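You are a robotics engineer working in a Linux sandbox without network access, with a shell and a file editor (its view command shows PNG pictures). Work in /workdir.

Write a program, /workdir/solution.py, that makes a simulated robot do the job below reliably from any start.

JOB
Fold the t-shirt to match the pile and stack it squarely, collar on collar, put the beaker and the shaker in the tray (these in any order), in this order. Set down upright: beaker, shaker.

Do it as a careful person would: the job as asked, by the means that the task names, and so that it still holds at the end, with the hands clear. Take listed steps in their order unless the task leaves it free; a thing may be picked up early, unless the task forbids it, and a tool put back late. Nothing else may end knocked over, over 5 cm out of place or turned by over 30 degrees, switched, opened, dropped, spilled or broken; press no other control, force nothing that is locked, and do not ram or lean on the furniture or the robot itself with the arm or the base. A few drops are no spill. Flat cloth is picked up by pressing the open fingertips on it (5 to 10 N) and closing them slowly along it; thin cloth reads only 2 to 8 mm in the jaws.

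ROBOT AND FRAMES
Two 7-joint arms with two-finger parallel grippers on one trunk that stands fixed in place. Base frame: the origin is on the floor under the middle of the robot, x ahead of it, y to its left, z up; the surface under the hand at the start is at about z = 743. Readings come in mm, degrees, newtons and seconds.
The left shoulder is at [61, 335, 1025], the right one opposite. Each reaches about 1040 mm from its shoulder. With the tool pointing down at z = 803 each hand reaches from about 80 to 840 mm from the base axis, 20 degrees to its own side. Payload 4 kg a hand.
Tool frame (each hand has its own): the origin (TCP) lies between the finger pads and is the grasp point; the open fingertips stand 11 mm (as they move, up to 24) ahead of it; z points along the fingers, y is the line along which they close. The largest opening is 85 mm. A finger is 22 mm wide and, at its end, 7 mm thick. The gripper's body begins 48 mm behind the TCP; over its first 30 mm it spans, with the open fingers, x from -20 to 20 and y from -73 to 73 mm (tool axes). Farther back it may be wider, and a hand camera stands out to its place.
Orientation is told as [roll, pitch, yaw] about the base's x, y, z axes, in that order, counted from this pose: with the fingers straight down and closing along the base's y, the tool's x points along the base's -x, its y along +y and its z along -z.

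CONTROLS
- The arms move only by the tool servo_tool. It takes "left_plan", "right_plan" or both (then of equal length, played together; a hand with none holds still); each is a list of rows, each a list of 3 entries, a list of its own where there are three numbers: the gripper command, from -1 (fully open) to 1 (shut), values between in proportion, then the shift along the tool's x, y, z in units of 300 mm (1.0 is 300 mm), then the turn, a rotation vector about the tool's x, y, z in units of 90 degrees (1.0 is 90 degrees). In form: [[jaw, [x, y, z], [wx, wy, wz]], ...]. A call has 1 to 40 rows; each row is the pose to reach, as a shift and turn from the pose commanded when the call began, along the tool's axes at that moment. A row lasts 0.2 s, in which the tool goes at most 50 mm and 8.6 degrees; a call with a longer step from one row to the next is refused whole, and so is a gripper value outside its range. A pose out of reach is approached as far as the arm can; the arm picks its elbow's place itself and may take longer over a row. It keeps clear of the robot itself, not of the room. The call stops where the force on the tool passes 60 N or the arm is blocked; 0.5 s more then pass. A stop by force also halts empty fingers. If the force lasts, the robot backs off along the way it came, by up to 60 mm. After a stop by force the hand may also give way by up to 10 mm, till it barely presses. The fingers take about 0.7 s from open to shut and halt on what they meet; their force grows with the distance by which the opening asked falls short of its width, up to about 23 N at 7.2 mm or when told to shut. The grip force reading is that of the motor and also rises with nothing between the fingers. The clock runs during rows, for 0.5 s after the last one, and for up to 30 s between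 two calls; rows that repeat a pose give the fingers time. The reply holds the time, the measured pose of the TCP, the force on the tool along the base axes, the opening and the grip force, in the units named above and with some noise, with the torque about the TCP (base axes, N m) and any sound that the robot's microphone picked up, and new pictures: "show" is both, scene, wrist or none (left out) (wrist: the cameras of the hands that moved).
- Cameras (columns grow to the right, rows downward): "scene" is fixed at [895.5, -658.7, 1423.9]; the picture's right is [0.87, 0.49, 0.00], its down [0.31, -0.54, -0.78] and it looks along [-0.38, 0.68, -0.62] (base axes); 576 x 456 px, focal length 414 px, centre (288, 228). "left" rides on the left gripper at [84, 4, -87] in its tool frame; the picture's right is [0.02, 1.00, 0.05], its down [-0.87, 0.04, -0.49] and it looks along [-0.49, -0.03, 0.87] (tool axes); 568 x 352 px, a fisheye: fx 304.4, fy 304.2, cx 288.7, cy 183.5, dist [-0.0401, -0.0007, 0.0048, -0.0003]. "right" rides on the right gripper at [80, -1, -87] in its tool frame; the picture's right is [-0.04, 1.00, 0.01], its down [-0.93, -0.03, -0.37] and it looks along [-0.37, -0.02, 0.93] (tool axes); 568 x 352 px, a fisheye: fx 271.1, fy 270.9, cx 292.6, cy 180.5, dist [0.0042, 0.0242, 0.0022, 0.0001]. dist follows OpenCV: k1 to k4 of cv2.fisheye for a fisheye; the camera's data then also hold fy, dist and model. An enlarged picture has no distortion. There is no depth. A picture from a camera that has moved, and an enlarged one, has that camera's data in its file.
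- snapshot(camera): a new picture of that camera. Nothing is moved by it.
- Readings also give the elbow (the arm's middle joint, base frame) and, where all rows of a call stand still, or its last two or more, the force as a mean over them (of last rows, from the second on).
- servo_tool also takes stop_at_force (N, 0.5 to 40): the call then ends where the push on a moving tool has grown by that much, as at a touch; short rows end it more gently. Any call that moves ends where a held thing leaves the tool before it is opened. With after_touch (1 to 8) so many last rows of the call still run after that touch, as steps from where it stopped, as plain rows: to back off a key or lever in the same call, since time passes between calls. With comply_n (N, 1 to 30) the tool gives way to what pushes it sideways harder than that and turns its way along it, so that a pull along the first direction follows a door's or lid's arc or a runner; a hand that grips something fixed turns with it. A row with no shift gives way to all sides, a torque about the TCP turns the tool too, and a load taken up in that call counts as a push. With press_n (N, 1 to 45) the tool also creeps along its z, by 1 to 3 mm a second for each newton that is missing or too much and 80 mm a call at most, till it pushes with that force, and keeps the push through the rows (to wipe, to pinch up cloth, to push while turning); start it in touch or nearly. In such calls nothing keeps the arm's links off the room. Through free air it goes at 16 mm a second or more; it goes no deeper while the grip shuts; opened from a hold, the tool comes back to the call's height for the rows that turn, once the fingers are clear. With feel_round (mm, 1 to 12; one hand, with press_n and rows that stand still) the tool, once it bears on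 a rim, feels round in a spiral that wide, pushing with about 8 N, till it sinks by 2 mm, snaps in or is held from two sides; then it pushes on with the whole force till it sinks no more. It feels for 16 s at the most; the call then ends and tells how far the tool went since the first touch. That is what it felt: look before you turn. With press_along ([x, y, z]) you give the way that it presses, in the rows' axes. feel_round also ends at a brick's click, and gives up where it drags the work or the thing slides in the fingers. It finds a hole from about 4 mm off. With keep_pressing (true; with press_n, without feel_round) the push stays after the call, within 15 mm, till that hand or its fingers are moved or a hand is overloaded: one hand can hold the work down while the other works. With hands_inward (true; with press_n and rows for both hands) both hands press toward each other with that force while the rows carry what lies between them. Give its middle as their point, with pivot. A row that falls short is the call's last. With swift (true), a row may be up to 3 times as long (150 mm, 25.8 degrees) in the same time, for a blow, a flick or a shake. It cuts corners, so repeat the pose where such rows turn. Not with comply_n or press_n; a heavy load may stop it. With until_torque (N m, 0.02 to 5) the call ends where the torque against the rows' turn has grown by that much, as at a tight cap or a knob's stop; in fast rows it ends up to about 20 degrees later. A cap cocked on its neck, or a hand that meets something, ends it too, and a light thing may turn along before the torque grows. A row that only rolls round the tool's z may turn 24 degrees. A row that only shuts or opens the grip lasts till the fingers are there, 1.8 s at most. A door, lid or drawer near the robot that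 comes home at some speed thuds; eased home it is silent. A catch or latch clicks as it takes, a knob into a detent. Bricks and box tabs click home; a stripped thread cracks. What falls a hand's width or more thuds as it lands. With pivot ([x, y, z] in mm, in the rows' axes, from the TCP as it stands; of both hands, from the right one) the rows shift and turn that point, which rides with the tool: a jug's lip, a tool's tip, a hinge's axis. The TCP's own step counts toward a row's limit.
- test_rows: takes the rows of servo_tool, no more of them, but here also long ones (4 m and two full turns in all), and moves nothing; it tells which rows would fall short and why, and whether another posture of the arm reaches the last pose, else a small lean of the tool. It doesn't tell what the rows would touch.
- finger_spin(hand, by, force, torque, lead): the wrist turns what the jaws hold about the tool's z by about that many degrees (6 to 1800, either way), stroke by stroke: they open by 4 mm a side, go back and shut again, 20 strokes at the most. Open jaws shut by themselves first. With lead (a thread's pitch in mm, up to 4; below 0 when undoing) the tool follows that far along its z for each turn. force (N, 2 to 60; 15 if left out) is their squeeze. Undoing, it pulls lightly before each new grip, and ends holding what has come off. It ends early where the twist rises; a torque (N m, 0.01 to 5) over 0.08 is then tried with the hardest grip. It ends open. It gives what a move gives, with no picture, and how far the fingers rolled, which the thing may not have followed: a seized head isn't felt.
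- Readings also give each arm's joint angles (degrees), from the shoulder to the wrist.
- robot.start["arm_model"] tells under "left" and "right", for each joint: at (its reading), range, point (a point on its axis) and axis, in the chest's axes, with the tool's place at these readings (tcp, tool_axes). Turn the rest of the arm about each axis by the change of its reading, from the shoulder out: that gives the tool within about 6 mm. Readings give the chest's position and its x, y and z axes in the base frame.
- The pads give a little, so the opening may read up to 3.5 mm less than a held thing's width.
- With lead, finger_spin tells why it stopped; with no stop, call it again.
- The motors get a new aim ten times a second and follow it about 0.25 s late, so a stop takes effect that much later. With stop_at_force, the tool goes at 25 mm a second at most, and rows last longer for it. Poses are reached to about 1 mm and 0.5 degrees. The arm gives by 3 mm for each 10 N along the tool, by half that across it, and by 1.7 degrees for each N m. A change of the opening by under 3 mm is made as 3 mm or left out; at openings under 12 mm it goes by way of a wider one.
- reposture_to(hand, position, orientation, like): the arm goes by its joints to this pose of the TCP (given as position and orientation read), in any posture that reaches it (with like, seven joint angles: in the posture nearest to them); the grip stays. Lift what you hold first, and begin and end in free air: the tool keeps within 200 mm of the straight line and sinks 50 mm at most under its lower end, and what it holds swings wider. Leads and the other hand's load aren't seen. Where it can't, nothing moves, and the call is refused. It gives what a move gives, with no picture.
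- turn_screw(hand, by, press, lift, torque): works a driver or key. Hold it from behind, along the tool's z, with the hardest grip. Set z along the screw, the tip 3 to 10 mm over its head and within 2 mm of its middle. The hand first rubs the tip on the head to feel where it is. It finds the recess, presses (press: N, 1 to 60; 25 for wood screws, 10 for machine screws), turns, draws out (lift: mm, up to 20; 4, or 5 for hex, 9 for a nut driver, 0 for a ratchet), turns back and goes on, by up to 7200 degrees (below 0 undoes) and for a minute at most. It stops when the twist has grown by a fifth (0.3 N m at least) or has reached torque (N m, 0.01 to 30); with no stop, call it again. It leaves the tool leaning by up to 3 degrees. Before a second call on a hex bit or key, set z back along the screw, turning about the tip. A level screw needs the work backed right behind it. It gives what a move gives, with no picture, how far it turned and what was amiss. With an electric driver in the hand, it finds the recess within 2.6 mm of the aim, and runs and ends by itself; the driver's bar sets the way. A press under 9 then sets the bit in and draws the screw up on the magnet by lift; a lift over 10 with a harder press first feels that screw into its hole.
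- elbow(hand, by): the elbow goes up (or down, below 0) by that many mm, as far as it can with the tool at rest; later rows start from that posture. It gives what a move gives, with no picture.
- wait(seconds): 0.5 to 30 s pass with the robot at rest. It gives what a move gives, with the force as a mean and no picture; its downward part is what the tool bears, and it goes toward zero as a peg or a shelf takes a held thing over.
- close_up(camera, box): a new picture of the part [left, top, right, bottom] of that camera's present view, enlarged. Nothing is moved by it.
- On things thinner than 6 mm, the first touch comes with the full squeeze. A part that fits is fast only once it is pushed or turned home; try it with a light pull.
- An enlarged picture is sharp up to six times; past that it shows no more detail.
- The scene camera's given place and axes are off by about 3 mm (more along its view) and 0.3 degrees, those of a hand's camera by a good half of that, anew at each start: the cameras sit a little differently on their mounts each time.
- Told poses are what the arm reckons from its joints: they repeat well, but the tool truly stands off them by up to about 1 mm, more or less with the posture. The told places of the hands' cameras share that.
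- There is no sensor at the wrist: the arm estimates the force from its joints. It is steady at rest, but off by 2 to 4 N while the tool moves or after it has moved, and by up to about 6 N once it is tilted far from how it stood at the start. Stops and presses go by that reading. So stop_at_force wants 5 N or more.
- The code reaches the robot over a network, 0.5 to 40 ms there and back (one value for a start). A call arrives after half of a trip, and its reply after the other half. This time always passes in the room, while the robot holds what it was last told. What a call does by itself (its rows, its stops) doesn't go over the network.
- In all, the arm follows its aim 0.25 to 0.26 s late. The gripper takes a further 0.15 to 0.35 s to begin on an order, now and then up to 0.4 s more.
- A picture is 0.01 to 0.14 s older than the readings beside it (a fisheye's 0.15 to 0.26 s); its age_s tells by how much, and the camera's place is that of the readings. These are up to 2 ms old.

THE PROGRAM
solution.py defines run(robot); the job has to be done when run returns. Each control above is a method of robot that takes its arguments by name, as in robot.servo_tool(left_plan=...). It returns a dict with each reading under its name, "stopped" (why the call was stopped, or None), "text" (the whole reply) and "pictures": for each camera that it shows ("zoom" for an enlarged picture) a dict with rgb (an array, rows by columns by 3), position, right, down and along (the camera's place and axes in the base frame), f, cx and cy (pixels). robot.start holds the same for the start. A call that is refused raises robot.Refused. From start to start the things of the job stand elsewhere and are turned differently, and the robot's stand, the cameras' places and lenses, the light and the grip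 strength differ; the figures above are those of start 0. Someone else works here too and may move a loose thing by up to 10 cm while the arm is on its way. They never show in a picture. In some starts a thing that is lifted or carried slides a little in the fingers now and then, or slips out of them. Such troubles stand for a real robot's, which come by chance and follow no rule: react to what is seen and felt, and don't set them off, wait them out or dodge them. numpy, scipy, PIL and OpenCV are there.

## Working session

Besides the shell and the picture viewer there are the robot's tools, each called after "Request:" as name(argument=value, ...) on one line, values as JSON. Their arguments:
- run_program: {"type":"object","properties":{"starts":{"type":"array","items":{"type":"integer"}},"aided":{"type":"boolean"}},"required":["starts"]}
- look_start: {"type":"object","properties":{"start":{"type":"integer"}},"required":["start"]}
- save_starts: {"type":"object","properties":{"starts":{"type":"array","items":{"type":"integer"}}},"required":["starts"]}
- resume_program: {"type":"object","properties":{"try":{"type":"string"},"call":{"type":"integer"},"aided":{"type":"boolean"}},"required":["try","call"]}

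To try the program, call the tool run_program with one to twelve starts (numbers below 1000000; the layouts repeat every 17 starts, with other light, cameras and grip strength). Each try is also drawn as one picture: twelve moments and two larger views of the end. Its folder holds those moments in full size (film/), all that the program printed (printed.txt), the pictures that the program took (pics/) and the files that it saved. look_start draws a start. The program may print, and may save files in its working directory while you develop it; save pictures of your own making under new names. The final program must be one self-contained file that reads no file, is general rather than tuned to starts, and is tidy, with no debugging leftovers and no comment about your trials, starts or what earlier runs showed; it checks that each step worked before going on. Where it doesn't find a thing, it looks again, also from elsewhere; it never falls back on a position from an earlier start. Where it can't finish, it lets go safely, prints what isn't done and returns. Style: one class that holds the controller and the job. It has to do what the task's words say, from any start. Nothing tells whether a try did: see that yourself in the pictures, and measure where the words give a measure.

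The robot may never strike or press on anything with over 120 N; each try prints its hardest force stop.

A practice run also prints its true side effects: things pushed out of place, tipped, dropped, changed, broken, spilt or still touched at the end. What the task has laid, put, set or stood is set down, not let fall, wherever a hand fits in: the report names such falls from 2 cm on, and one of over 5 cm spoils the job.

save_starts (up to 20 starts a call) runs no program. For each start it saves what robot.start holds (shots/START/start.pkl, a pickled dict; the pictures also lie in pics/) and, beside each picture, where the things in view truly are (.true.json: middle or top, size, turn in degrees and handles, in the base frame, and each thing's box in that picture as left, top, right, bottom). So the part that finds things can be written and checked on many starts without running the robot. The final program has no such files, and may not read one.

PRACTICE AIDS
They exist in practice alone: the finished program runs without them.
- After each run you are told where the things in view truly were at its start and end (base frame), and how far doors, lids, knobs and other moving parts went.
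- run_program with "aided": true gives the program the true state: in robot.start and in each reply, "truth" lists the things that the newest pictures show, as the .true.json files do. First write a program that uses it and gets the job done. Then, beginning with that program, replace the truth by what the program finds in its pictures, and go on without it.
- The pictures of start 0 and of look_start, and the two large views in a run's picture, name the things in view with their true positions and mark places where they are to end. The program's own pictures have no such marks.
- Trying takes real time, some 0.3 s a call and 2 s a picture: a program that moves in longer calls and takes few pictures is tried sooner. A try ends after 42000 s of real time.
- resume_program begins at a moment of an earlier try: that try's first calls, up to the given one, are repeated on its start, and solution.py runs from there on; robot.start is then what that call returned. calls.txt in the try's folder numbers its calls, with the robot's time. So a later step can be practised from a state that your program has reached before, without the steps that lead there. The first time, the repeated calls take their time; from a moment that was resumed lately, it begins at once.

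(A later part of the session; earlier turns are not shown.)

```bash
cd /workdir && ls && wc -l src/*.py && cat sm.sh lg.sh
```

```text
base.py
build.py
cr.py
dbg.py
e1.py
e2.py
e3.py
e4.py
e5.py
e6.py
e7.py
ed.py
geo.py
lg.sh
m.py
mm.py
mont.py
mt.py
mz.py
off.py
p1.py
p2.py
p3.py
p4.py
p5.py
pc.py
pics
pz.py
runs
shots
sm.sh
sn.py
solution.py
src
src_014
src_015
st.py
start0
t1.py
t10.py
t2.py
t3.py
t4.py
t5.py
t6.py
t7.py
t8.py
t9.py
v
  162 src/00_head.py
   71 src/10_view.py
  128 src/15_shape.py
  275 src/20_motion.py
  186 src/30_survey.py
  316 src/40_cups.py
  112 src/50_cloth.py
  146 src/55_spread.py
  125 src/60_fold.py
 1521 total
#!/bin/bash
# sm.sh RUN [starts]: one-line story of each start
r=$1; shift; L="$@"; [ -z "$L" ] && L=$(ls -d runs/${r}_start* | sed 's/.*start//' | sort -n)
for s in $L; do echo -n "$s: "; grep -E '^(VARIANT|DO|TROUBLE|END|RESULT|NOTE)' runs/${r}_start$s/log.txt | sed -E 's/^DO //; s/TROUBLE the/!/; s/TROUBLE/!/; s/plan_lay/lay/; s/draw_out/draw/; s/fold_//; s/ \[[0-9]+, [0-9]+\]//; s/ cpu.*//; s/VARIANT/V/' | cut -c1-${W:-60} | uniq | tr '\n' ';'; echo; done
#!/bin/bash
# lg.sh RUN START pattern [n]
grep -E "$3" runs/$1_start$2/log.txt | sed -E 's/ j\[[^]]*\]//g; s/ servo / /; s/<[a-z_<]*//' | cut -c1-${5:-190} | head -${4:-40}
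```

```bash
cd /workdir && cat src/00_head.py src/10_view.py src/15_shape.py
```

```text
"""Fold a crumpled t-shirt onto its pile, then stand the beaker and the shaker in the tray.

Lengths are in mm and angles in degrees, in the base frame. A hand's pose is the vector
[x, y, z, turn, lean, roll, gap] of its fingertips. With all angles zero the fingers point
down and close along y, with the camera on the far side; turn is about the vertical, lean
tips the fingers toward the camera's side and roll tips them along their closing line.
"""
from itertools import permutations, product

import cv2
import numpy as np
from scipy import ndimage
from scipy.sparse import coo_matrix
from scipy.sparse.csgraph import dijkstra
from scipy.spatial import cKDTree
from scipy.spatial.distance import cdist
from scipy.spatial.transform import Rotation

HANDS = ("left", "right")
SIDE = {"left": 1, "right": -1}
OTHER = {"left": "right", "right": "left"}
X, Y, Z, TURN, LEAN, ROLL, GAP = range(7)
OPEN = 85.0                 # widest opening of the jaws
TIP = 24.0                  # shut fingertips ahead of the TCP
TABLE_GUESS = 743.0         # told height of the table, refined by touch
DEPTH = 600.0               # how far beyond the table's near edge the hands may work
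CELL = 2.0                  # cell size of the maps of the table
MAP_ORIGIN = np.array([100.0, -1000.0])
MAP_SHAPE = (550, 1000)
PINCH = 26.0                # opening with which an edge of the cloth is pinched
BITE = 10.0                 # how far inside the cloth's edge the middle of such a pinch lies
PAD = 12.0                  # how far behind the fingertips a cup is held
GRIP_SHARE = 0.76           # at what share of its height a standing cup is held
LYING_SHARE = 0.6           # and one that has fallen over
CUP_LIFT = 40.0             # how high a cup is carried: over the tray's rim, and so that it would fall clear of the fingers
CUPS = {"beaker": 2.0, "shaker": 2.9}  # each cup's height over its radius
# Half the outline of the flat shirt: how far below the collar's tips, how far from its middle line.
HALF_SHIRT = np.array([(13, 0), (10, 35), (0, 54), (33, 130), (68, 185), (132, 243), (190, 200), (187, 155),
                       (434, 152), (434, 0)], float)
SHOULDER, CUFF, HEM, CHEST = np.array([52.0, 160.0]), HALF_SHIRT[5], HALF_SHIRT[8], np.array([135.0, 0.0])
SPAN = 152.0                # how far apart the hands hold the folded shirt
# Radii of the balls that enclose a forearm, its hand and the hand's camera.
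ARM_RADII = np.array([60] * 5 + [50] * 4 + [30])


class Trouble(Exception):
    """A step did not work out."""


def unit(vector):
    return np.asarray(vector, float) / (np.linalg.norm(vector) + 1e-9)


def heading(angle):
    return np.array([np.cos(np.radians(angle)), np.sin(np.radians(angle))])


def bearing(vector):
    return float(np.degrees(np.arctan2(vector[1], vector[0])))


def left_of(vector):
    return np.array([-vector[1], vector[0]])


def wrap(angle, period=360.0):
    return (angle + period / 2) % period - period / 2


def distance(a, b):
    return float(np.linalg.norm(np.subtract(a, b)))


def pose(xy, z, turn=0.0, lean=0.0, roll=0.0, gap=0.0):
    return np.array([xy[0], xy[1], z, turn, lean, roll, gap], float)


def changed(old, xy=None, z=None, turn=None, lean=None, roll=None, gap=None, up=0.0):
    """A copy of a pose with some of its entries replaced."""
    new = np.array(old, float)
    if xy is not None:
        new[:2] = xy
    for index, value in ((Z, z), (TURN, turn), (LEAN, lean), (ROLL, roll), (GAP, gap)):
        if value is not None:
            new[index] = value
    new[Z] += up
    return new


def tool_axes(at):
    angles = at[..., TURN:GAP] * [1, -1, 1]
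    return Rotation.from_euler("ZYX", angles, degrees=True).as_matrix() * [1, -1, -1]


def spins(angles):
    return Rotation.from_rotvec(np.outer(angles, [0, 0, 1]), degrees=True)


SPINS = spins(range(0, 360, 10))
UPRIGHT_HOLDS = Rotation.from_euler("ZY", list(product(range(0, 360, 10), range(0, -46, -15))), degrees=True)


def to_cells(points):
    return (np.asarray(points, float)[..., :2] - MAP_ORIGIN) / CELL


def to_points(cells):
    return np.asarray(cells, float) * CELL + MAP_ORIGIN


def sample(layer, points):
    """The values of a map at points of the table."""
    cells = np.clip(np.rint(to_cells(points)).astype(int), 0, np.array(MAP_SHAPE) - 1)
    return layer[cells[..., 0], cells[..., 1]]


def disc(radius):
    size = 2 * int(round(radius / CELL)) + 1
    return cv2.getStructuringElement(cv2.MORPH_ELLIPSE, (size, size))


def morph(mask, operation, radius):
    return cv2.morphologyEx(mask.astype(np.uint8), operation, disc(radius)) > 0


def blobs(mask, least_area):
    """The connected parts of a map that cover at least that area, largest first."""
    count, labels, stats, _ = cv2.connectedComponentsWithStats(mask.astype(np.uint8))
    areas = stats[:, cv2.CC_STAT_AREA] * CELL ** 2
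    return [labels == k for k in sorted(range(1, count), key=lambda k: -areas[k])
            if areas[k] >= least_area]


def outline(mask):
    """The outer border of a map's largest part, counter-clockwise seen from above."""
    contours, _ = cv2.findContours(mask.astype(np.uint8), cv2.RETR_EXTERNAL, cv2.CHAIN_APPROX_NONE)
    return to_points(max(contours, key=cv2.contourArea)[:, 0, ::-1])


def middle(mask):
    return to_points(np.argwhere(mask).mean(0))


GRID = to_points(np.moveaxis(np.indices(MAP_SHAPE), 0, -1)).astype(np.float32)


def project(picture, points):
    """Pixel columns and rows of base-frame points in a pinhole or fisheye picture."""
    axes = np.array([picture["right"], picture["down"], picture["along"]], np.float32)
    local = (points - np.asarray(picture["position"], np.float32)) @ axes.T
    x, y, z = np.moveaxis(local, -1, 0)
    if picture.get("model") == "fisheye":
        radius = np.hypot(x, y) + 1e-6
        angle = np.arctan2(radius, z)
        scale = angle * np.polyval(np.float32([*picture["dist"][::-1], 1]), angle ** 2) / radius
    else:
        scale = 1 / np.maximum(z, 1e-3)
    columns = picture["cx"] - 0.5 + picture["f"] * x * scale
    rows = picture["cy"] - 0.5 + picture.get("fy", picture["f"]) * y * scale
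    return np.where(z > 1, columns, -9).astype(np.float32), rows.astype(np.float32)


def box_corners(xs, ys, zs):
    return np.array([[x, y, z] for x in xs for y in ys for z in zs], float)


def gripper_boxes(gap):
    """Boxes in the tool frame around the fingers, their links and the gripper's body."""
    tip = TIP - 13 * (gap / OPEN) ** 3
    boxes = [box_corners((-20, 20), (-45, 45), (-80, -60))]
    for side in (-1, 1):
        inner = side * gap / 2
        boxes.append(box_corners((-11, 11), (inner, inner + side * 10), (tip - 40, tip)))
        boxes.append(box_corners((-19, 19), (inner, inner + side * 32), (-80, tip - 40)))
    return boxes


def table_view(picture, height, hidden=None):
    """A picture laid onto a level plane, balanced on the table's colour and sorted by hue."""
    points = np.dstack([GRID, np.full(MAP_SHAPE, height, np.float32)])
    columns, rows = project(picture, points)
    free = np.ones(picture["rgb"].shape[:2], np.uint8) if hidden is None else 1 - hidden
    seen = cv2.remap(free, columns, rows, cv2.INTER_NEAREST) > 0
    rgb = cv2.remap(picture["rgb"], columns, rows, cv2.INTER_LINEAR, borderMode=cv2.BORDER_REPLICATE)
    return {"rgb": rgb.astype(np.float32), "seen": seen, "eye": np.array(picture["position"], float)}


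def sort_colours(view, table):
    """Add masks of the cloth's, the beaker's and the brown things' hues to a view."""
    pixels = view["rgb"][view["seen"] & table][::7]
    if len(pixels) < 20:
        raise Trouble("the table is not in view")
    white = np.median(pixels[pixels[:, 0] >= 0.8 * np.percentile(pixels[:, 0], 95)], axis=0)
    view["rgb"] = (view["rgb"] + 2) / (white + 2)
    red, green, blue = np.moveaxis(cv2.GaussianBlur(view["rgb"], (0, 0), 0.7), -1, 0)
    a, b = np.log(green / red), np.log(blue / green)
    lit = view["seen"] & (red + green > 0.15)
    view["cloth"] = lit & (a > 0.25) & (np.abs(b) < 0.6 * a)
    view["beaker"] = lit & (b < -0.17) & (b < 1.8 * a) & (a < 0.1) & (red > 0.35)
    view["brown"] = lit & (a < -0.16) & (b > 1.7 * a) & (green < 0.65)
    view["shaker"] = view["brown"] & (a < -0.36)
    view["pale"] = lit & (red > 0.5) & (np.hypot(a, b) < 0.16)
    return view


def filled(mask):
    return ndimage.binary_fill_holes(mask)


def hull(mask):
    corners = cv2.convexHull(np.argwhere(mask)[:, ::-1].astype(np.int32))
    return cv2.fillConvexPoly(np.zeros(MAP_SHAPE, np.uint8), corners, 1) > 0


def clearance_map(mask):
    """Each cell's distance from the nearest cell of the mask."""
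    return cv2.distanceTransform((~mask).astype(np.uint8), cv2.DIST_L2, 5) * CELL


def rectangle(points):
    """Centre, unit long axis, length and width of the smallest rectangle around points."""
    centre, (length, width), angle = cv2.minAreaRect(np.float32(points))
    if width > length:
        length, width, angle = width, length, angle + 90
    return np.array(centre), heading(angle), length, width


def raised(view, points, plane, height):
    """Where points seen on a plane truly are if they lie that much above it."""
    eye = view["eye"]
    return eye[:2] + (points - eye[:2]) * (1 - height / (eye[2] - plane))


def resample(corners, step):
    """Evenly spaced points along a line through corners; further columns are carried along."""
    corners = np.asarray(corners, float)
    gone = np.r_[0, np.cumsum(np.linalg.norm(np.diff(corners[:, :3], axis=0), axis=1))]
    stops = np.linspace(0, gone[-1], int(np.ceil(gone[-1] / step)) + 1)
    return np.stack([np.interp(stops, gone, column) for column in corners.T], -1)


def ring(corners, step):
    """Evenly spaced points round a polygon, counter-clockwise, and their outward normals."""
    if cv2.contourArea(np.float32(corners), True) < 0:
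        corners = corners[::-1]
    points = resample(np.vstack([corners, corners[:1]]), step)[:-1]
    tangents = np.roll(points, -1, 0) - np.roll(points, 1, 0)
    return points, tangents[:, ::-1] * [1, -1] / np.linalg.norm(tangents, axis=1, keepdims=True)


def turned(points, angle):
    return np.asarray(points, float) @ np.array([heading(angle), heading(angle + 90)])


def mirrored(points, origin, normal):
    return points - 2 * ((points - origin) @ normal)[..., None] * normal


EDGE, EDGE_NORMALS = ring(np.vstack([HALF_SHIRT, HALF_SHIRT[-2:0:-1] * [1, -1]]), 8)
FABRIC = np.array([(x, y) for x in range(6, 500, 12) for y in range(-294, 300, 12)
                   if cv2.pointPolygonTest(np.float32(EDGE), (x, y), False) > 0], float)
ON_CHEST = np.linalg.norm(FABRIC - CHEST, axis=1) < 40
ON_NECK = np.linalg.norm(EDGE, axis=1) < 90


def shirt_guesses(border, normals):
    """Places and turns of a flat shirt whose edge runs along much of a border."""
    guesses, centre = [], border.mean(0)
    for angle in range(0, 360, 4):
        own, seen = np.nonzero(turned(EDGE_NORMALS, angle) @ normals.T > 0.96)
        votes = border[seen] - turned(EDGE, angle)[own] - centre
        counts = ndimage.gaussian_filter(np.histogram2d(*votes.T, 100, [[-500, 500]] * 2)[0], 0.9)
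        for peak in np.argwhere((counts == ndimage.maximum_filter(counts, 7)) & (counts > 0.7 * counts.max())):
            guesses.append((counts[tuple(peak)], centre + 10 * peak - 495, float(angle)))
    return [guess[1:] for guess in sorted(guesses, key=lambda guess: -guess[0])[:50]]


def settle_guess(tree, normals, neck, angle):
    """Shift and turn a flat shirt till its edge lies best on the border near it."""
    for gate in (20, 16, 12, 10, 8, 8):
        arms, own = turned(EDGE, angle), turned(EDGE_NORMALS, angle)
        apart, nearest = tree.query(neck + arms)
        near = (apart < gate) & ((own * normals[nearest]).sum(1) > 0.8)
        slopes = np.c_[own, (arms[:, 0] * own[:, 1] - arms[:, 1] * own[:, 0]) / 200][near]
        misses = ((tree.data[nearest] - neck - arms) * own).sum(1)[near]
        step = np.linalg.solve(slopes.T @ slopes + np.eye(3), slopes.T @ misses)
        neck, angle = neck + step[:2], angle + np.degrees(step[2] / 200)
    return neck, angle


def match_shirt(mask):
    """Explain a patch of cloth as a flat shirt with up to two flaps folded over.

    Gives the neck's place, the bearing from there to the hem, where the points of EDGE and FABRIC
    lie and how often they are turned over, and of each point of EDGE its normal and whether it shows.
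    """
    border, normals = ring(outline(mask), 6)
    tree, outside = cKDTree(border), clearance_map(mask)
    cloth = to_points(5 * np.argwhere(mask[::5, ::5]))
    corners = cv2.approxPolyDP(cv2.convexHull(np.float32(border)), 8, True)[:, 0]
    creases = [(a, -unit(left_of(b - a))) for a, b in zip(corners, np.roll(corners, -1, 0))
               if distance(a, b) > 60]
    matches = []
    for guess in shirt_guesses(border, normals):
        neck, angle = settle_guess(tree, normals, *guess)
        points = neck + turned(np.vstack([EDGE, EDGE + EDGE_NORMALS, FABRIC]), angle)
        folds = np.zeros(len(points), int)
        for _ in range(2):
            flaps = [(points - origin) @ normal > 0 for origin, normal in creases]
            tries = [np.where(flap[:, None], mirrored(points, *crease), points)
                     for flap, crease in zip(flaps, creases)]
            astray = [np.mean(sample(outside, layout) > 10) for layout in tries]
            if min(astray, default=1) < np.mean(sample(outside, points) > 10) - 0.015:
                points, folds = tries[np.argmin(astray)], folds + flaps[np.argmin(astray)]
        edge, beside, fabric = np.split(points, [len(EDGE), 2 * len(EDGE)])
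        apart, nearest = tree.query(edge)
        shows = (apart < 9) & (((beside - edge) * normals[nearest]).sum(1) > 0.7)
        wrong = np.mean(sample(outside, fabric) > 10) + np.mean(cKDTree(fabric).query(cloth)[0] > 16)
        matches.append({"score": len(set(nearest[shows])) / len(EDGE) - wrong, "neck": neck, "angle": angle,
                        "edge": edge, "shows": shows, "fabric": fabric,
                        "normals": beside - edge, "folds": folds[len(EDGE):]})
    return max(matches, key=lambda match: match["score"])


def edge_point(shirt, match, wish):
    """Where a point of the flat shirt's edge lies, found along the outline from a part that was recognised.

    Gives its index in EDGE, its place and the outward normal there, or None if it does not lie free.
    """
    key = int(np.linalg.norm(EDGE - wish, axis=1).argmin())
    firm = np.all([np.roll(match["shows"], shift) for shift in range(-2, 3)], axis=0)
    steps = np.where(firm, wrap(key - np.arange(len(EDGE)), len(EDGE)), np.inf)
    anchor = np.abs(steps).argmin()
    if match["score"] < 0.3 or abs(steps[anchor]) > 24:
        return None
    side = (-1) ** match["folds"][anchor]
    turn = bearing(match["normals"][anchor]) - side * bearing(EDGE_NORMALS[anchor])
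    offset, facing = turned(np.array([EDGE[key] - EDGE[anchor], EDGE_NORMALS[key]]) * [1, side], turn)
    border, normals = ring(ndimage.gaussian_filter1d(shirt["outline"], 1.5, axis=0, mode="wrap"), 8)
    index = np.linalg.norm(border - match["edge"][anchor], axis=1).argmin()
    near = (index + int(steps[anchor]) * side + np.arange(-2, 3)) % len(border)
    place, normal = border[near[2]], normals[near].mean(0)
    stacked = FABRIC[np.linalg.norm(match["fabric"] - place, axis=1) < 26]
    if (distance(place, match["edge"][anchor] + offset) > 60 or normal @ facing < 0.7
            or (np.linalg.norm(stacked - EDGE[key], axis=1) > 110).any()):
        return None
    return key, place, unit(normal)


def squared(mask, angle):
    """The rectangle of a folded shirt that lies about along a bearing, fitted to its two sides."""
    cells = to_points(np.argwhere(mask))
    for _ in range(3):
        x, y = turned(cells, -angle).T
        inner = np.abs(x - x.mean()) < 0.36 * np.ptp(x)
        angle += np.degrees(np.polyfit(x[inner], y[inner], 1)[0])
    x, y = turned(cells, -angle).T
    return {"centre": turned([(x.max() + x.min()) / 2, y.mean()], angle), "axis": heading(angle), "mask": mask,
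            "length": np.ptp(x), "width": np.ptp(y), "fill": len(x) * CELL ** 2 / np.ptp(x) / np.ptp(y)}
```

```bash
cd /workdir && cat src/20_motion.py
```

```text
class Job:
    """The controller of both arms and the steps of the job."""

    def __init__(self, robot):
        self.robot = robot
        self.reading = robot.start
        self.table_z, self.settled = TABLE_GUESS, True
        self.at = {hand: self.measured_pose(hand) for hand in HANDS}
        chest = np.array(robot.start["chest position"])
        model = robot.start["arm_model"]
        self.shoulder = {hand: chest + [*model[hand]["point"][0][:2], 0] for hand in HANDS}
        joints = np.array(model["left"]["point"])
        self.upper_arm = distance(joints[1], joints[3])
        self.forearm = distance(joints[3], joints[5])
        self.hand_length = distance(joints[5], model["left"]["tcp"]) + TIP
        self.mount = {}
        for hand in HANDS:
            (tcp, axes), camera = self.measured_frame(hand), robot.start["pictures"][hand]
            self.mount[hand] = {key: axes.T @ camera[key] for key in ("right", "down", "along")}
            self.mount[hand]["position"] = axes.T @ (camera["position"] - tcp)
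        self.table = (np.abs(GRID[..., 0] - 620) < 180) & (np.abs(GRID[..., 1]) < 400)
        self.origin, self.ahead, self.along = np.array([250.0, 0.0]), heading(0), heading(90)
        self.ends = self.pile = self.pile_height = None
        self.chance = np.random.default_rng(0)
        self.places, self.cups, self.radii = {}, {}, dict.fromkeys(CUPS, 27.0)

    # ------------------------------------------------------------------ motion

    def measured_frame(self, hand):
        """The TCP and the tool's axes as last read."""
        turn = Rotation.from_euler("xyz", self.reading[hand + "_orientation"], degrees=True)
        return np.array(self.reading[hand + "_position"], float), turn.as_matrix() * [-1, 1, -1]

    def measured_pose(self, hand):
        tcp, axes = self.measured_frame(hand)
        turn, lean, roll = Rotation.from_matrix(axes * [1, -1, -1]).as_euler("ZYX", degrees=True)
        return np.array([*(tcp + TIP * axes[:, 2]), turn, -lean, roll, self.gap(hand)])

    def gap(self, hand):
        return self.reading[hand + "_finger_gap"]

    def force(self, hand):
        return np.array(self.reading[hand + "_force"], float)

    def azimuth(self, hand, xy):
        return bearing(np.subtract(xy[:2], self.shoulder[hand][:2]))

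    def joints_for(self, hand, at):
        """Joint angles of the elbow-up posture for poses, and how far they are from full stretch."""
        axes = tool_axes(at)
        x, y, z = (at[..., :3] - self.hand_length * axes[..., 2] - self.shoulder[hand]).T
        span, a, b = np.sqrt(x * x + y * y + z * z), self.upper_arm, self.forearm
        bend = np.arccos(np.clip((span ** 2 - a * a - b * b) / (2 * a * b), -1, 1))
        rise = np.arccos(np.clip((span ** 2 + a * a - b * b) / (2 * a * span), -1, 1))
        swing, pitch = np.arctan2(y, x), np.arccos(z / span) - rise
        forearm = Rotation.from_euler("ZY", np.stack([swing, pitch + bend], -1))
        local = forearm.inv().as_matrix() @ (axes * [-1, -1, 1])
        twist = np.arctan2(local[..., 1, 2], local[..., 0, 2])
        spin = np.arctan2(local[..., 2, 1], -local[..., 2, 0])
        flex = np.arccos(np.clip(local[..., 2, 2], -1, 1))
        over = (flex < np.pi / 4) & (np.abs(twist) > np.pi / 2)
        twist, spin = (SIDE[hand] * wrap(angle + np.pi * over, 2 * np.pi) for angle in (twist, spin))
        joints = [-SIDE[hand] * swing, pitch, 0 * bend, bend, twist, np.where(over, -flex, flex), spin]
        return np.degrees(joints), a + b - span

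    def ease(self, hand, at):
        """Least margin of poses to the arm's limits, in degrees or the like; below 0: out of reach."""
        joints, slack = self.joints_for(hand, at)
        return np.min([(slack - 12) / 3, 141 - joints[3], 125 - abs(joints[4]), 113 - joints[5],
                       165 - abs(joints[6])], axis=0)

    def arm_balls(self, hand, poses):
        """The centres of the balls that enclose an arm, for each of several poses."""
        axes, (swing, pitch) = tool_axes(poses), np.radians(self.joints_for(hand, poses)[0][:2])
        upper = [np.sin(pitch) * np.cos(swing), -SIDE[hand] * np.sin(pitch) * np.sin(swing), np.cos(pitch)]
        elbow = self.shoulder[hand] + self.upper_arm * np.transpose(upper)
        wrist, body = (poses[:, :3] - back * axes[..., 2] for back in (self.hand_length, 70))
        camera = poses[:, :3] + axes @ (self.mount[hand]["position"] - [0, 0, TIP + 10])
        return np.stack([*np.linspace(elbow, wrist, 5), *np.linspace(wrist, body, 5)[1:], camera], 1)

    def steer(self, hand, path, obstacles, least_lean):
        """Cost and poses of leading pinched cloth along rows of x, y, height, edge and side.

        Edge is the bearing of the held edge, and side goes from 1 to -1 where the cloth is turned
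        over. The hand closes about across that edge, turns with it so as not to twist it, leans as
        little as it can and keeps clear of the other arm's balls.
        """
        turns, leans = np.mgrid[-160:161:10, least_lean:76:7.5].reshape(2, -1)
        turns += 10 * round(self.azimuth(hand, path[0]) / 10) + wrap(path[0, 3], 10)
        poses = np.zeros((len(path), len(turns), 7))
        poses[..., :3], poses[..., TURN], poses[..., LEAN] = path[:, None, :3], turns, leans
        poses[..., :2] += (heading(turns) * np.minimum(leans / 4, 5)).T
        poses[..., Z] += self.table_z + 11 * np.sin(np.radians(leans))
        ease = np.array([self.ease(hand, row) for row in poses])
        for row, margins, balls in zip(poses, ease, obstacles):
            apart = (cdist(self.arm_balls(hand, row).reshape(-1, 3), balls) - ARM_RADII).min(1)
            margins[:] = np.minimum(margins, (apart.reshape(len(row), -1) - ARM_RADII).min(1) / 8)
        weight = np.r_[1, np.full(len(path) - 2, 1 / len(path)), 1][:, None]
        strain = weight * (leans * (1 + (leans > 50)) / 2 + np.abs(turns - turns.mean()) / 30)
        strain += np.maximum(4 - ease, 0) * np.where(ease < 1, 400, 1)
        steps = ((turns - turns[:, None]) ** 2 + (leans - leans[:, None]) ** 2) / 200
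        nearby = np.argsort(steps, axis=1)[:, :21]
        step_costs, plans = np.take_along_axis(steps, nearby, 1), []
        for first in np.unique(turns):
            askew = wrap(first - path[0, 3], 180)
            wanted = first + path[:, 3:4] - path[0, 3] + askew * (path[:, 4:] - 1)
            costs = strain + weight * (turns - wanted) ** 2 / 60
            totals = [np.where(turns == first, costs[0], np.inf) + askew ** 2 / 60]
            for cost in costs[1:]:
                totals.append(cost + (totals[-1][nearby] + step_costs).min(1))
            plans.append(totals)
        totals = min(plans, key=lambda totals: totals[-1].min())
        states = [totals[-1].argmin()]
        for total in totals[-2::-1]:
            states.append(nearby[states[-1]][(total[nearby[states[-1]]] + step_costs[states[-1]]).argmin()])
        best = poses[np.arange(len(path)), states[::-1]]
        best[1:-1, TURN:GAP] = (best[:-2] + 2 * best[1:-1] + best[2:])[:, TURN:GAP] / 4
        return totals[-1].min(), best

    def steer_hands(self, choices):
        """The poses for the cheapest of several choices of a path per hand, or None."""
        plans = []
        for choice, least_lean in product(choices, (0, 30)):
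            for order in permutations(choice):
                other, count = OTHER[order[0]], len(choice[order[0]])
                spots = choice[other][:, :3] + [0, 0, self.table_z + 90] if other in choice else np.zeros((count, 3))
                obstacles, total, poses = np.repeat(spots[:, None], len(ARM_RADII), 1), 0, {}
                for hand, lean in zip(order, (least_lean, 0)):
                    cost, poses[hand] = self.steer(hand, choice[hand], obstacles, lean)
                    obstacles, total = self.arm_balls(hand, poses[hand]), total + cost
                if total < 1000:
                    plans.append((total + 20 * max(10 - self.room_above(poses), 0), poses))
        return min(plans, key=lambda plan: plan[0])[1] if plans else None

    def room_above(self, poses):
        """The least gap between the arms as they come down to their first poses and rise from their last."""
        if len(poses) < 2:
            return np.inf
        balls = [self.arm_balls(hand, np.array([changed(path[end], up=60) for end in (0, -1)]))
                 for hand, path in poses.items()]
        return min((cdist(a, b) - ARM_RADII - ARM_RADII[:, None]).min() for a, b in zip(*balls))

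    def move(self, speed=240.0, spin=42.0, **options):
        """Lead the hands through lists of poses (left=..., right=...), in step with each other.

        Other options go to servo_tool. Returns why the move was stopped, or None.
        """
        paths = {hand: np.vstack([self.at[hand], options.pop(hand)])
                 for hand in HANDS if hand in options}
        rows = {hand: [] for hand in paths}
        for leg in range(max(len(path) for path in paths.values()) - 1):
            ends = {hand: path[np.minimum([leg, leg + 1], len(path) - 1)]
                    for hand, path in paths.items()}
            seconds = 0.1
            for first, last in ends.values():
                turn, lean, roll = np.abs(last - first)[TURN:GAP]
                angle = np.hypot(turn + roll, lean)
                way = distance(first[:3], last[:3]) + TIP * np.radians(angle)
                seconds = max(seconds, way / speed, angle / spin)
            count = int(np.ceil(seconds / 0.2 - 1e-6))
            for hand, (first, last) in ends.items():
                rows[hand] += list(np.linspace(first, last, count + 1)[1:])
        if speed > 245 or spin > 42:
            options["swift"] = True
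        while any(rows.values()):
            count = min(self.rows_in_one_call(hand, poses) for hand, poses in rows.items())
            stopped = self.play({hand: poses[:count] for hand, poses in rows.items()}, **options)
            if stopped or not all(self.arrived(hand, poses[count - 1]) for hand, poses in rows.items()):
                return stopped
            rows = {hand: poses[count:] for hand, poses in rows.items()}
        return None

    def rows_in_one_call(self, hand, poses):
        turned = np.abs(np.array(poses[:40]) - self.at[hand])[:, TURN:GAP].sum(1)
        return int(np.argmax(turned > 170)) if turned.max() > 170 else len(turned)

    def play(self, rows, **options):
        """One call of servo_tool through the given poses."""
        for hand, poses in rows.items():
            axes = tool_axes(self.at[hand])
            tcp = self.at[hand][:3] - TIP * axes[:, 2]
            plan = []
            for at in poses:
                goal = tool_axes(at)
                shift = axes.T @ (at[:3] - TIP * goal[:, 2] - tcp)
                turn = Rotation.from_matrix(axes.T @ goal).as_rotvec(degrees=True)
                jaw = float(np.clip(1 - 2 * at[GAP] / OPEN, -1, 1))
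                plan.append([jaw, (shift / 300).tolist(), (turn / 90).tolist()])
            options[hand + "_plan"] = plan
        self.reading = self.robot.servo_tool(**options)
        stopped = self.reading["stopped"]
        if not stopped and options.get("swift") and any(
                distance(self.measured_pose(hand)[:3], poses[-1][:3]) > 6 for hand, poses in rows.items()):
            self.rest()  # a stretched arm overshoots for a moment
        for hand, poses in rows.items():
            self.note_pose(hand, poses[-1])
        return stopped

    def note_pose(self, hand, asked):
        """Take the measured pose as the hand's own, with the opening that was asked for."""
        at, self.settled = self.measured_pose(hand), False
        self.at[hand] = changed(at, turn=asked[TURN] + wrap(at[TURN] - asked[TURN]), gap=asked[GAP])

    def arrived(self, hand, goal):
        miss = self.at[hand] - goal
        return np.linalg.norm(miss[:3]) < 8 and np.abs(miss[TURN:GAP]).max() < 4

    def reposture(self, hand, goal):
        """Go to a pose by the joints, into the elbow-up posture."""
        axes = tool_axes(goal)
        angles = Rotation.from_matrix(axes * [-1, 1, -1]).as_euler("xyz", degrees=True)
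        try:
            self.reading = self.robot.reposture_to(
                hand=hand, position=(goal[:3] - TIP * axes[:, 2]).tolist(),
                orientation=angles.tolist(), like=self.joints_for(hand, goal)[0].tolist())
        except self.robot.Refused:
            return False
        self.note_pose(hand, changed(goal, gap=self.at[hand][GAP]))
        return self.arrived(hand, goal)

    def rest(self, seconds=0.5):
        self.reading = self.robot.wait(seconds=seconds)
        self.settled = True

    def within_reach(self, hand, at, most_lean=90):
        """The pose with its lean changed no more than the arm needs, or None."""
        for lean in sorted(range(0, most_lean + 1, 5), key=lambda lean: abs(lean - at[LEAN])):
            if self.ease(hand, changed(at, lean=lean)) > 2:
                return changed(at, lean=lean)
        return None

    def travel(self, clear=150.0, **goals):
        """Bring empty hands to poses, keeping that far above the table on the way."""
        paths = {hand: np.array([self.above(hand, self.at[hand], clear), self.above(hand, goal, clear), goal])
                 for hand, goal in goals.items()}
        needed = [any(self.at[hand][Z] < path[0][Z] - 5 for hand, path in paths.items()),
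                  any(path[2][Z] < path[1][Z] for path in paths.values()), True]
        self.move(speed=450, spin=110, **{hand: path[needed] for hand, path in paths.items()})
        for attempt in range(3):
            short = {hand: goal for hand, goal in goals.items() if not self.arrived(hand, goal)}
            for hand, goal in short.items():
                if attempt:
                    self.move(**{hand: self.above(hand, self.at[hand], 200)})
                    self.approach(hand, goal)
                self.move(**{hand: [self.above(hand, goal, clear), goal]})
        for hand, goal in goals.items():
            drift = self.reading[hand + "_joint angles"][0] - self.joints_for(hand, goal)[0][0]
            if abs(drift) > 40 and self.at[hand][Z] > self.table_z + 160:
                self.reposture(hand, goal)
            if not self.arrived(hand, goal):
                raise Trouble(f"the {hand} hand does not get to its place")

    def approach(self, hand, goal):
        """Bring a raised hand over a pose in the elbow-up posture, or beside it if the other arm is in the way."""
        for aside in (0, 120, 240):
            if self.reposture(hand, self.above(hand, changed(goal, goal[:2] + aside * SIDE[hand] * self.along), 170)):
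                return

    def above(self, hand, at, height):
        """The pose raised to at least that height, and drawn in if that lies beyond the arm's stretch."""
        at = changed(at, z=max(at[Z], self.table_z + height))
        excess = max(12 - self.joints_for(hand, at)[1], 0)
        return changed(at, at[:2] - 1.2 * excess * heading(self.azimuth(hand, at)))

    def home(self, hand):
        """The pose, out of the way, from which a hand's camera sees its half of the table."""
        return pose(self.spot(90, SIDE[hand] * 330), self.table_z + 520, lean=30, gap=OPEN)

    def go_home(self, *hands, shift=0):
        goals = {hand: changed(self.home(hand), self.home(hand)[:2] + shift) for hand in hands}
        self.travel(**{hand: self.within_reach(hand, goal) for hand, goal in goals.items()})

    def set_gap(self, gap, *hands):
        self.move(**{hand: changed(self.at[hand], gap=gap) for hand in hands})
```

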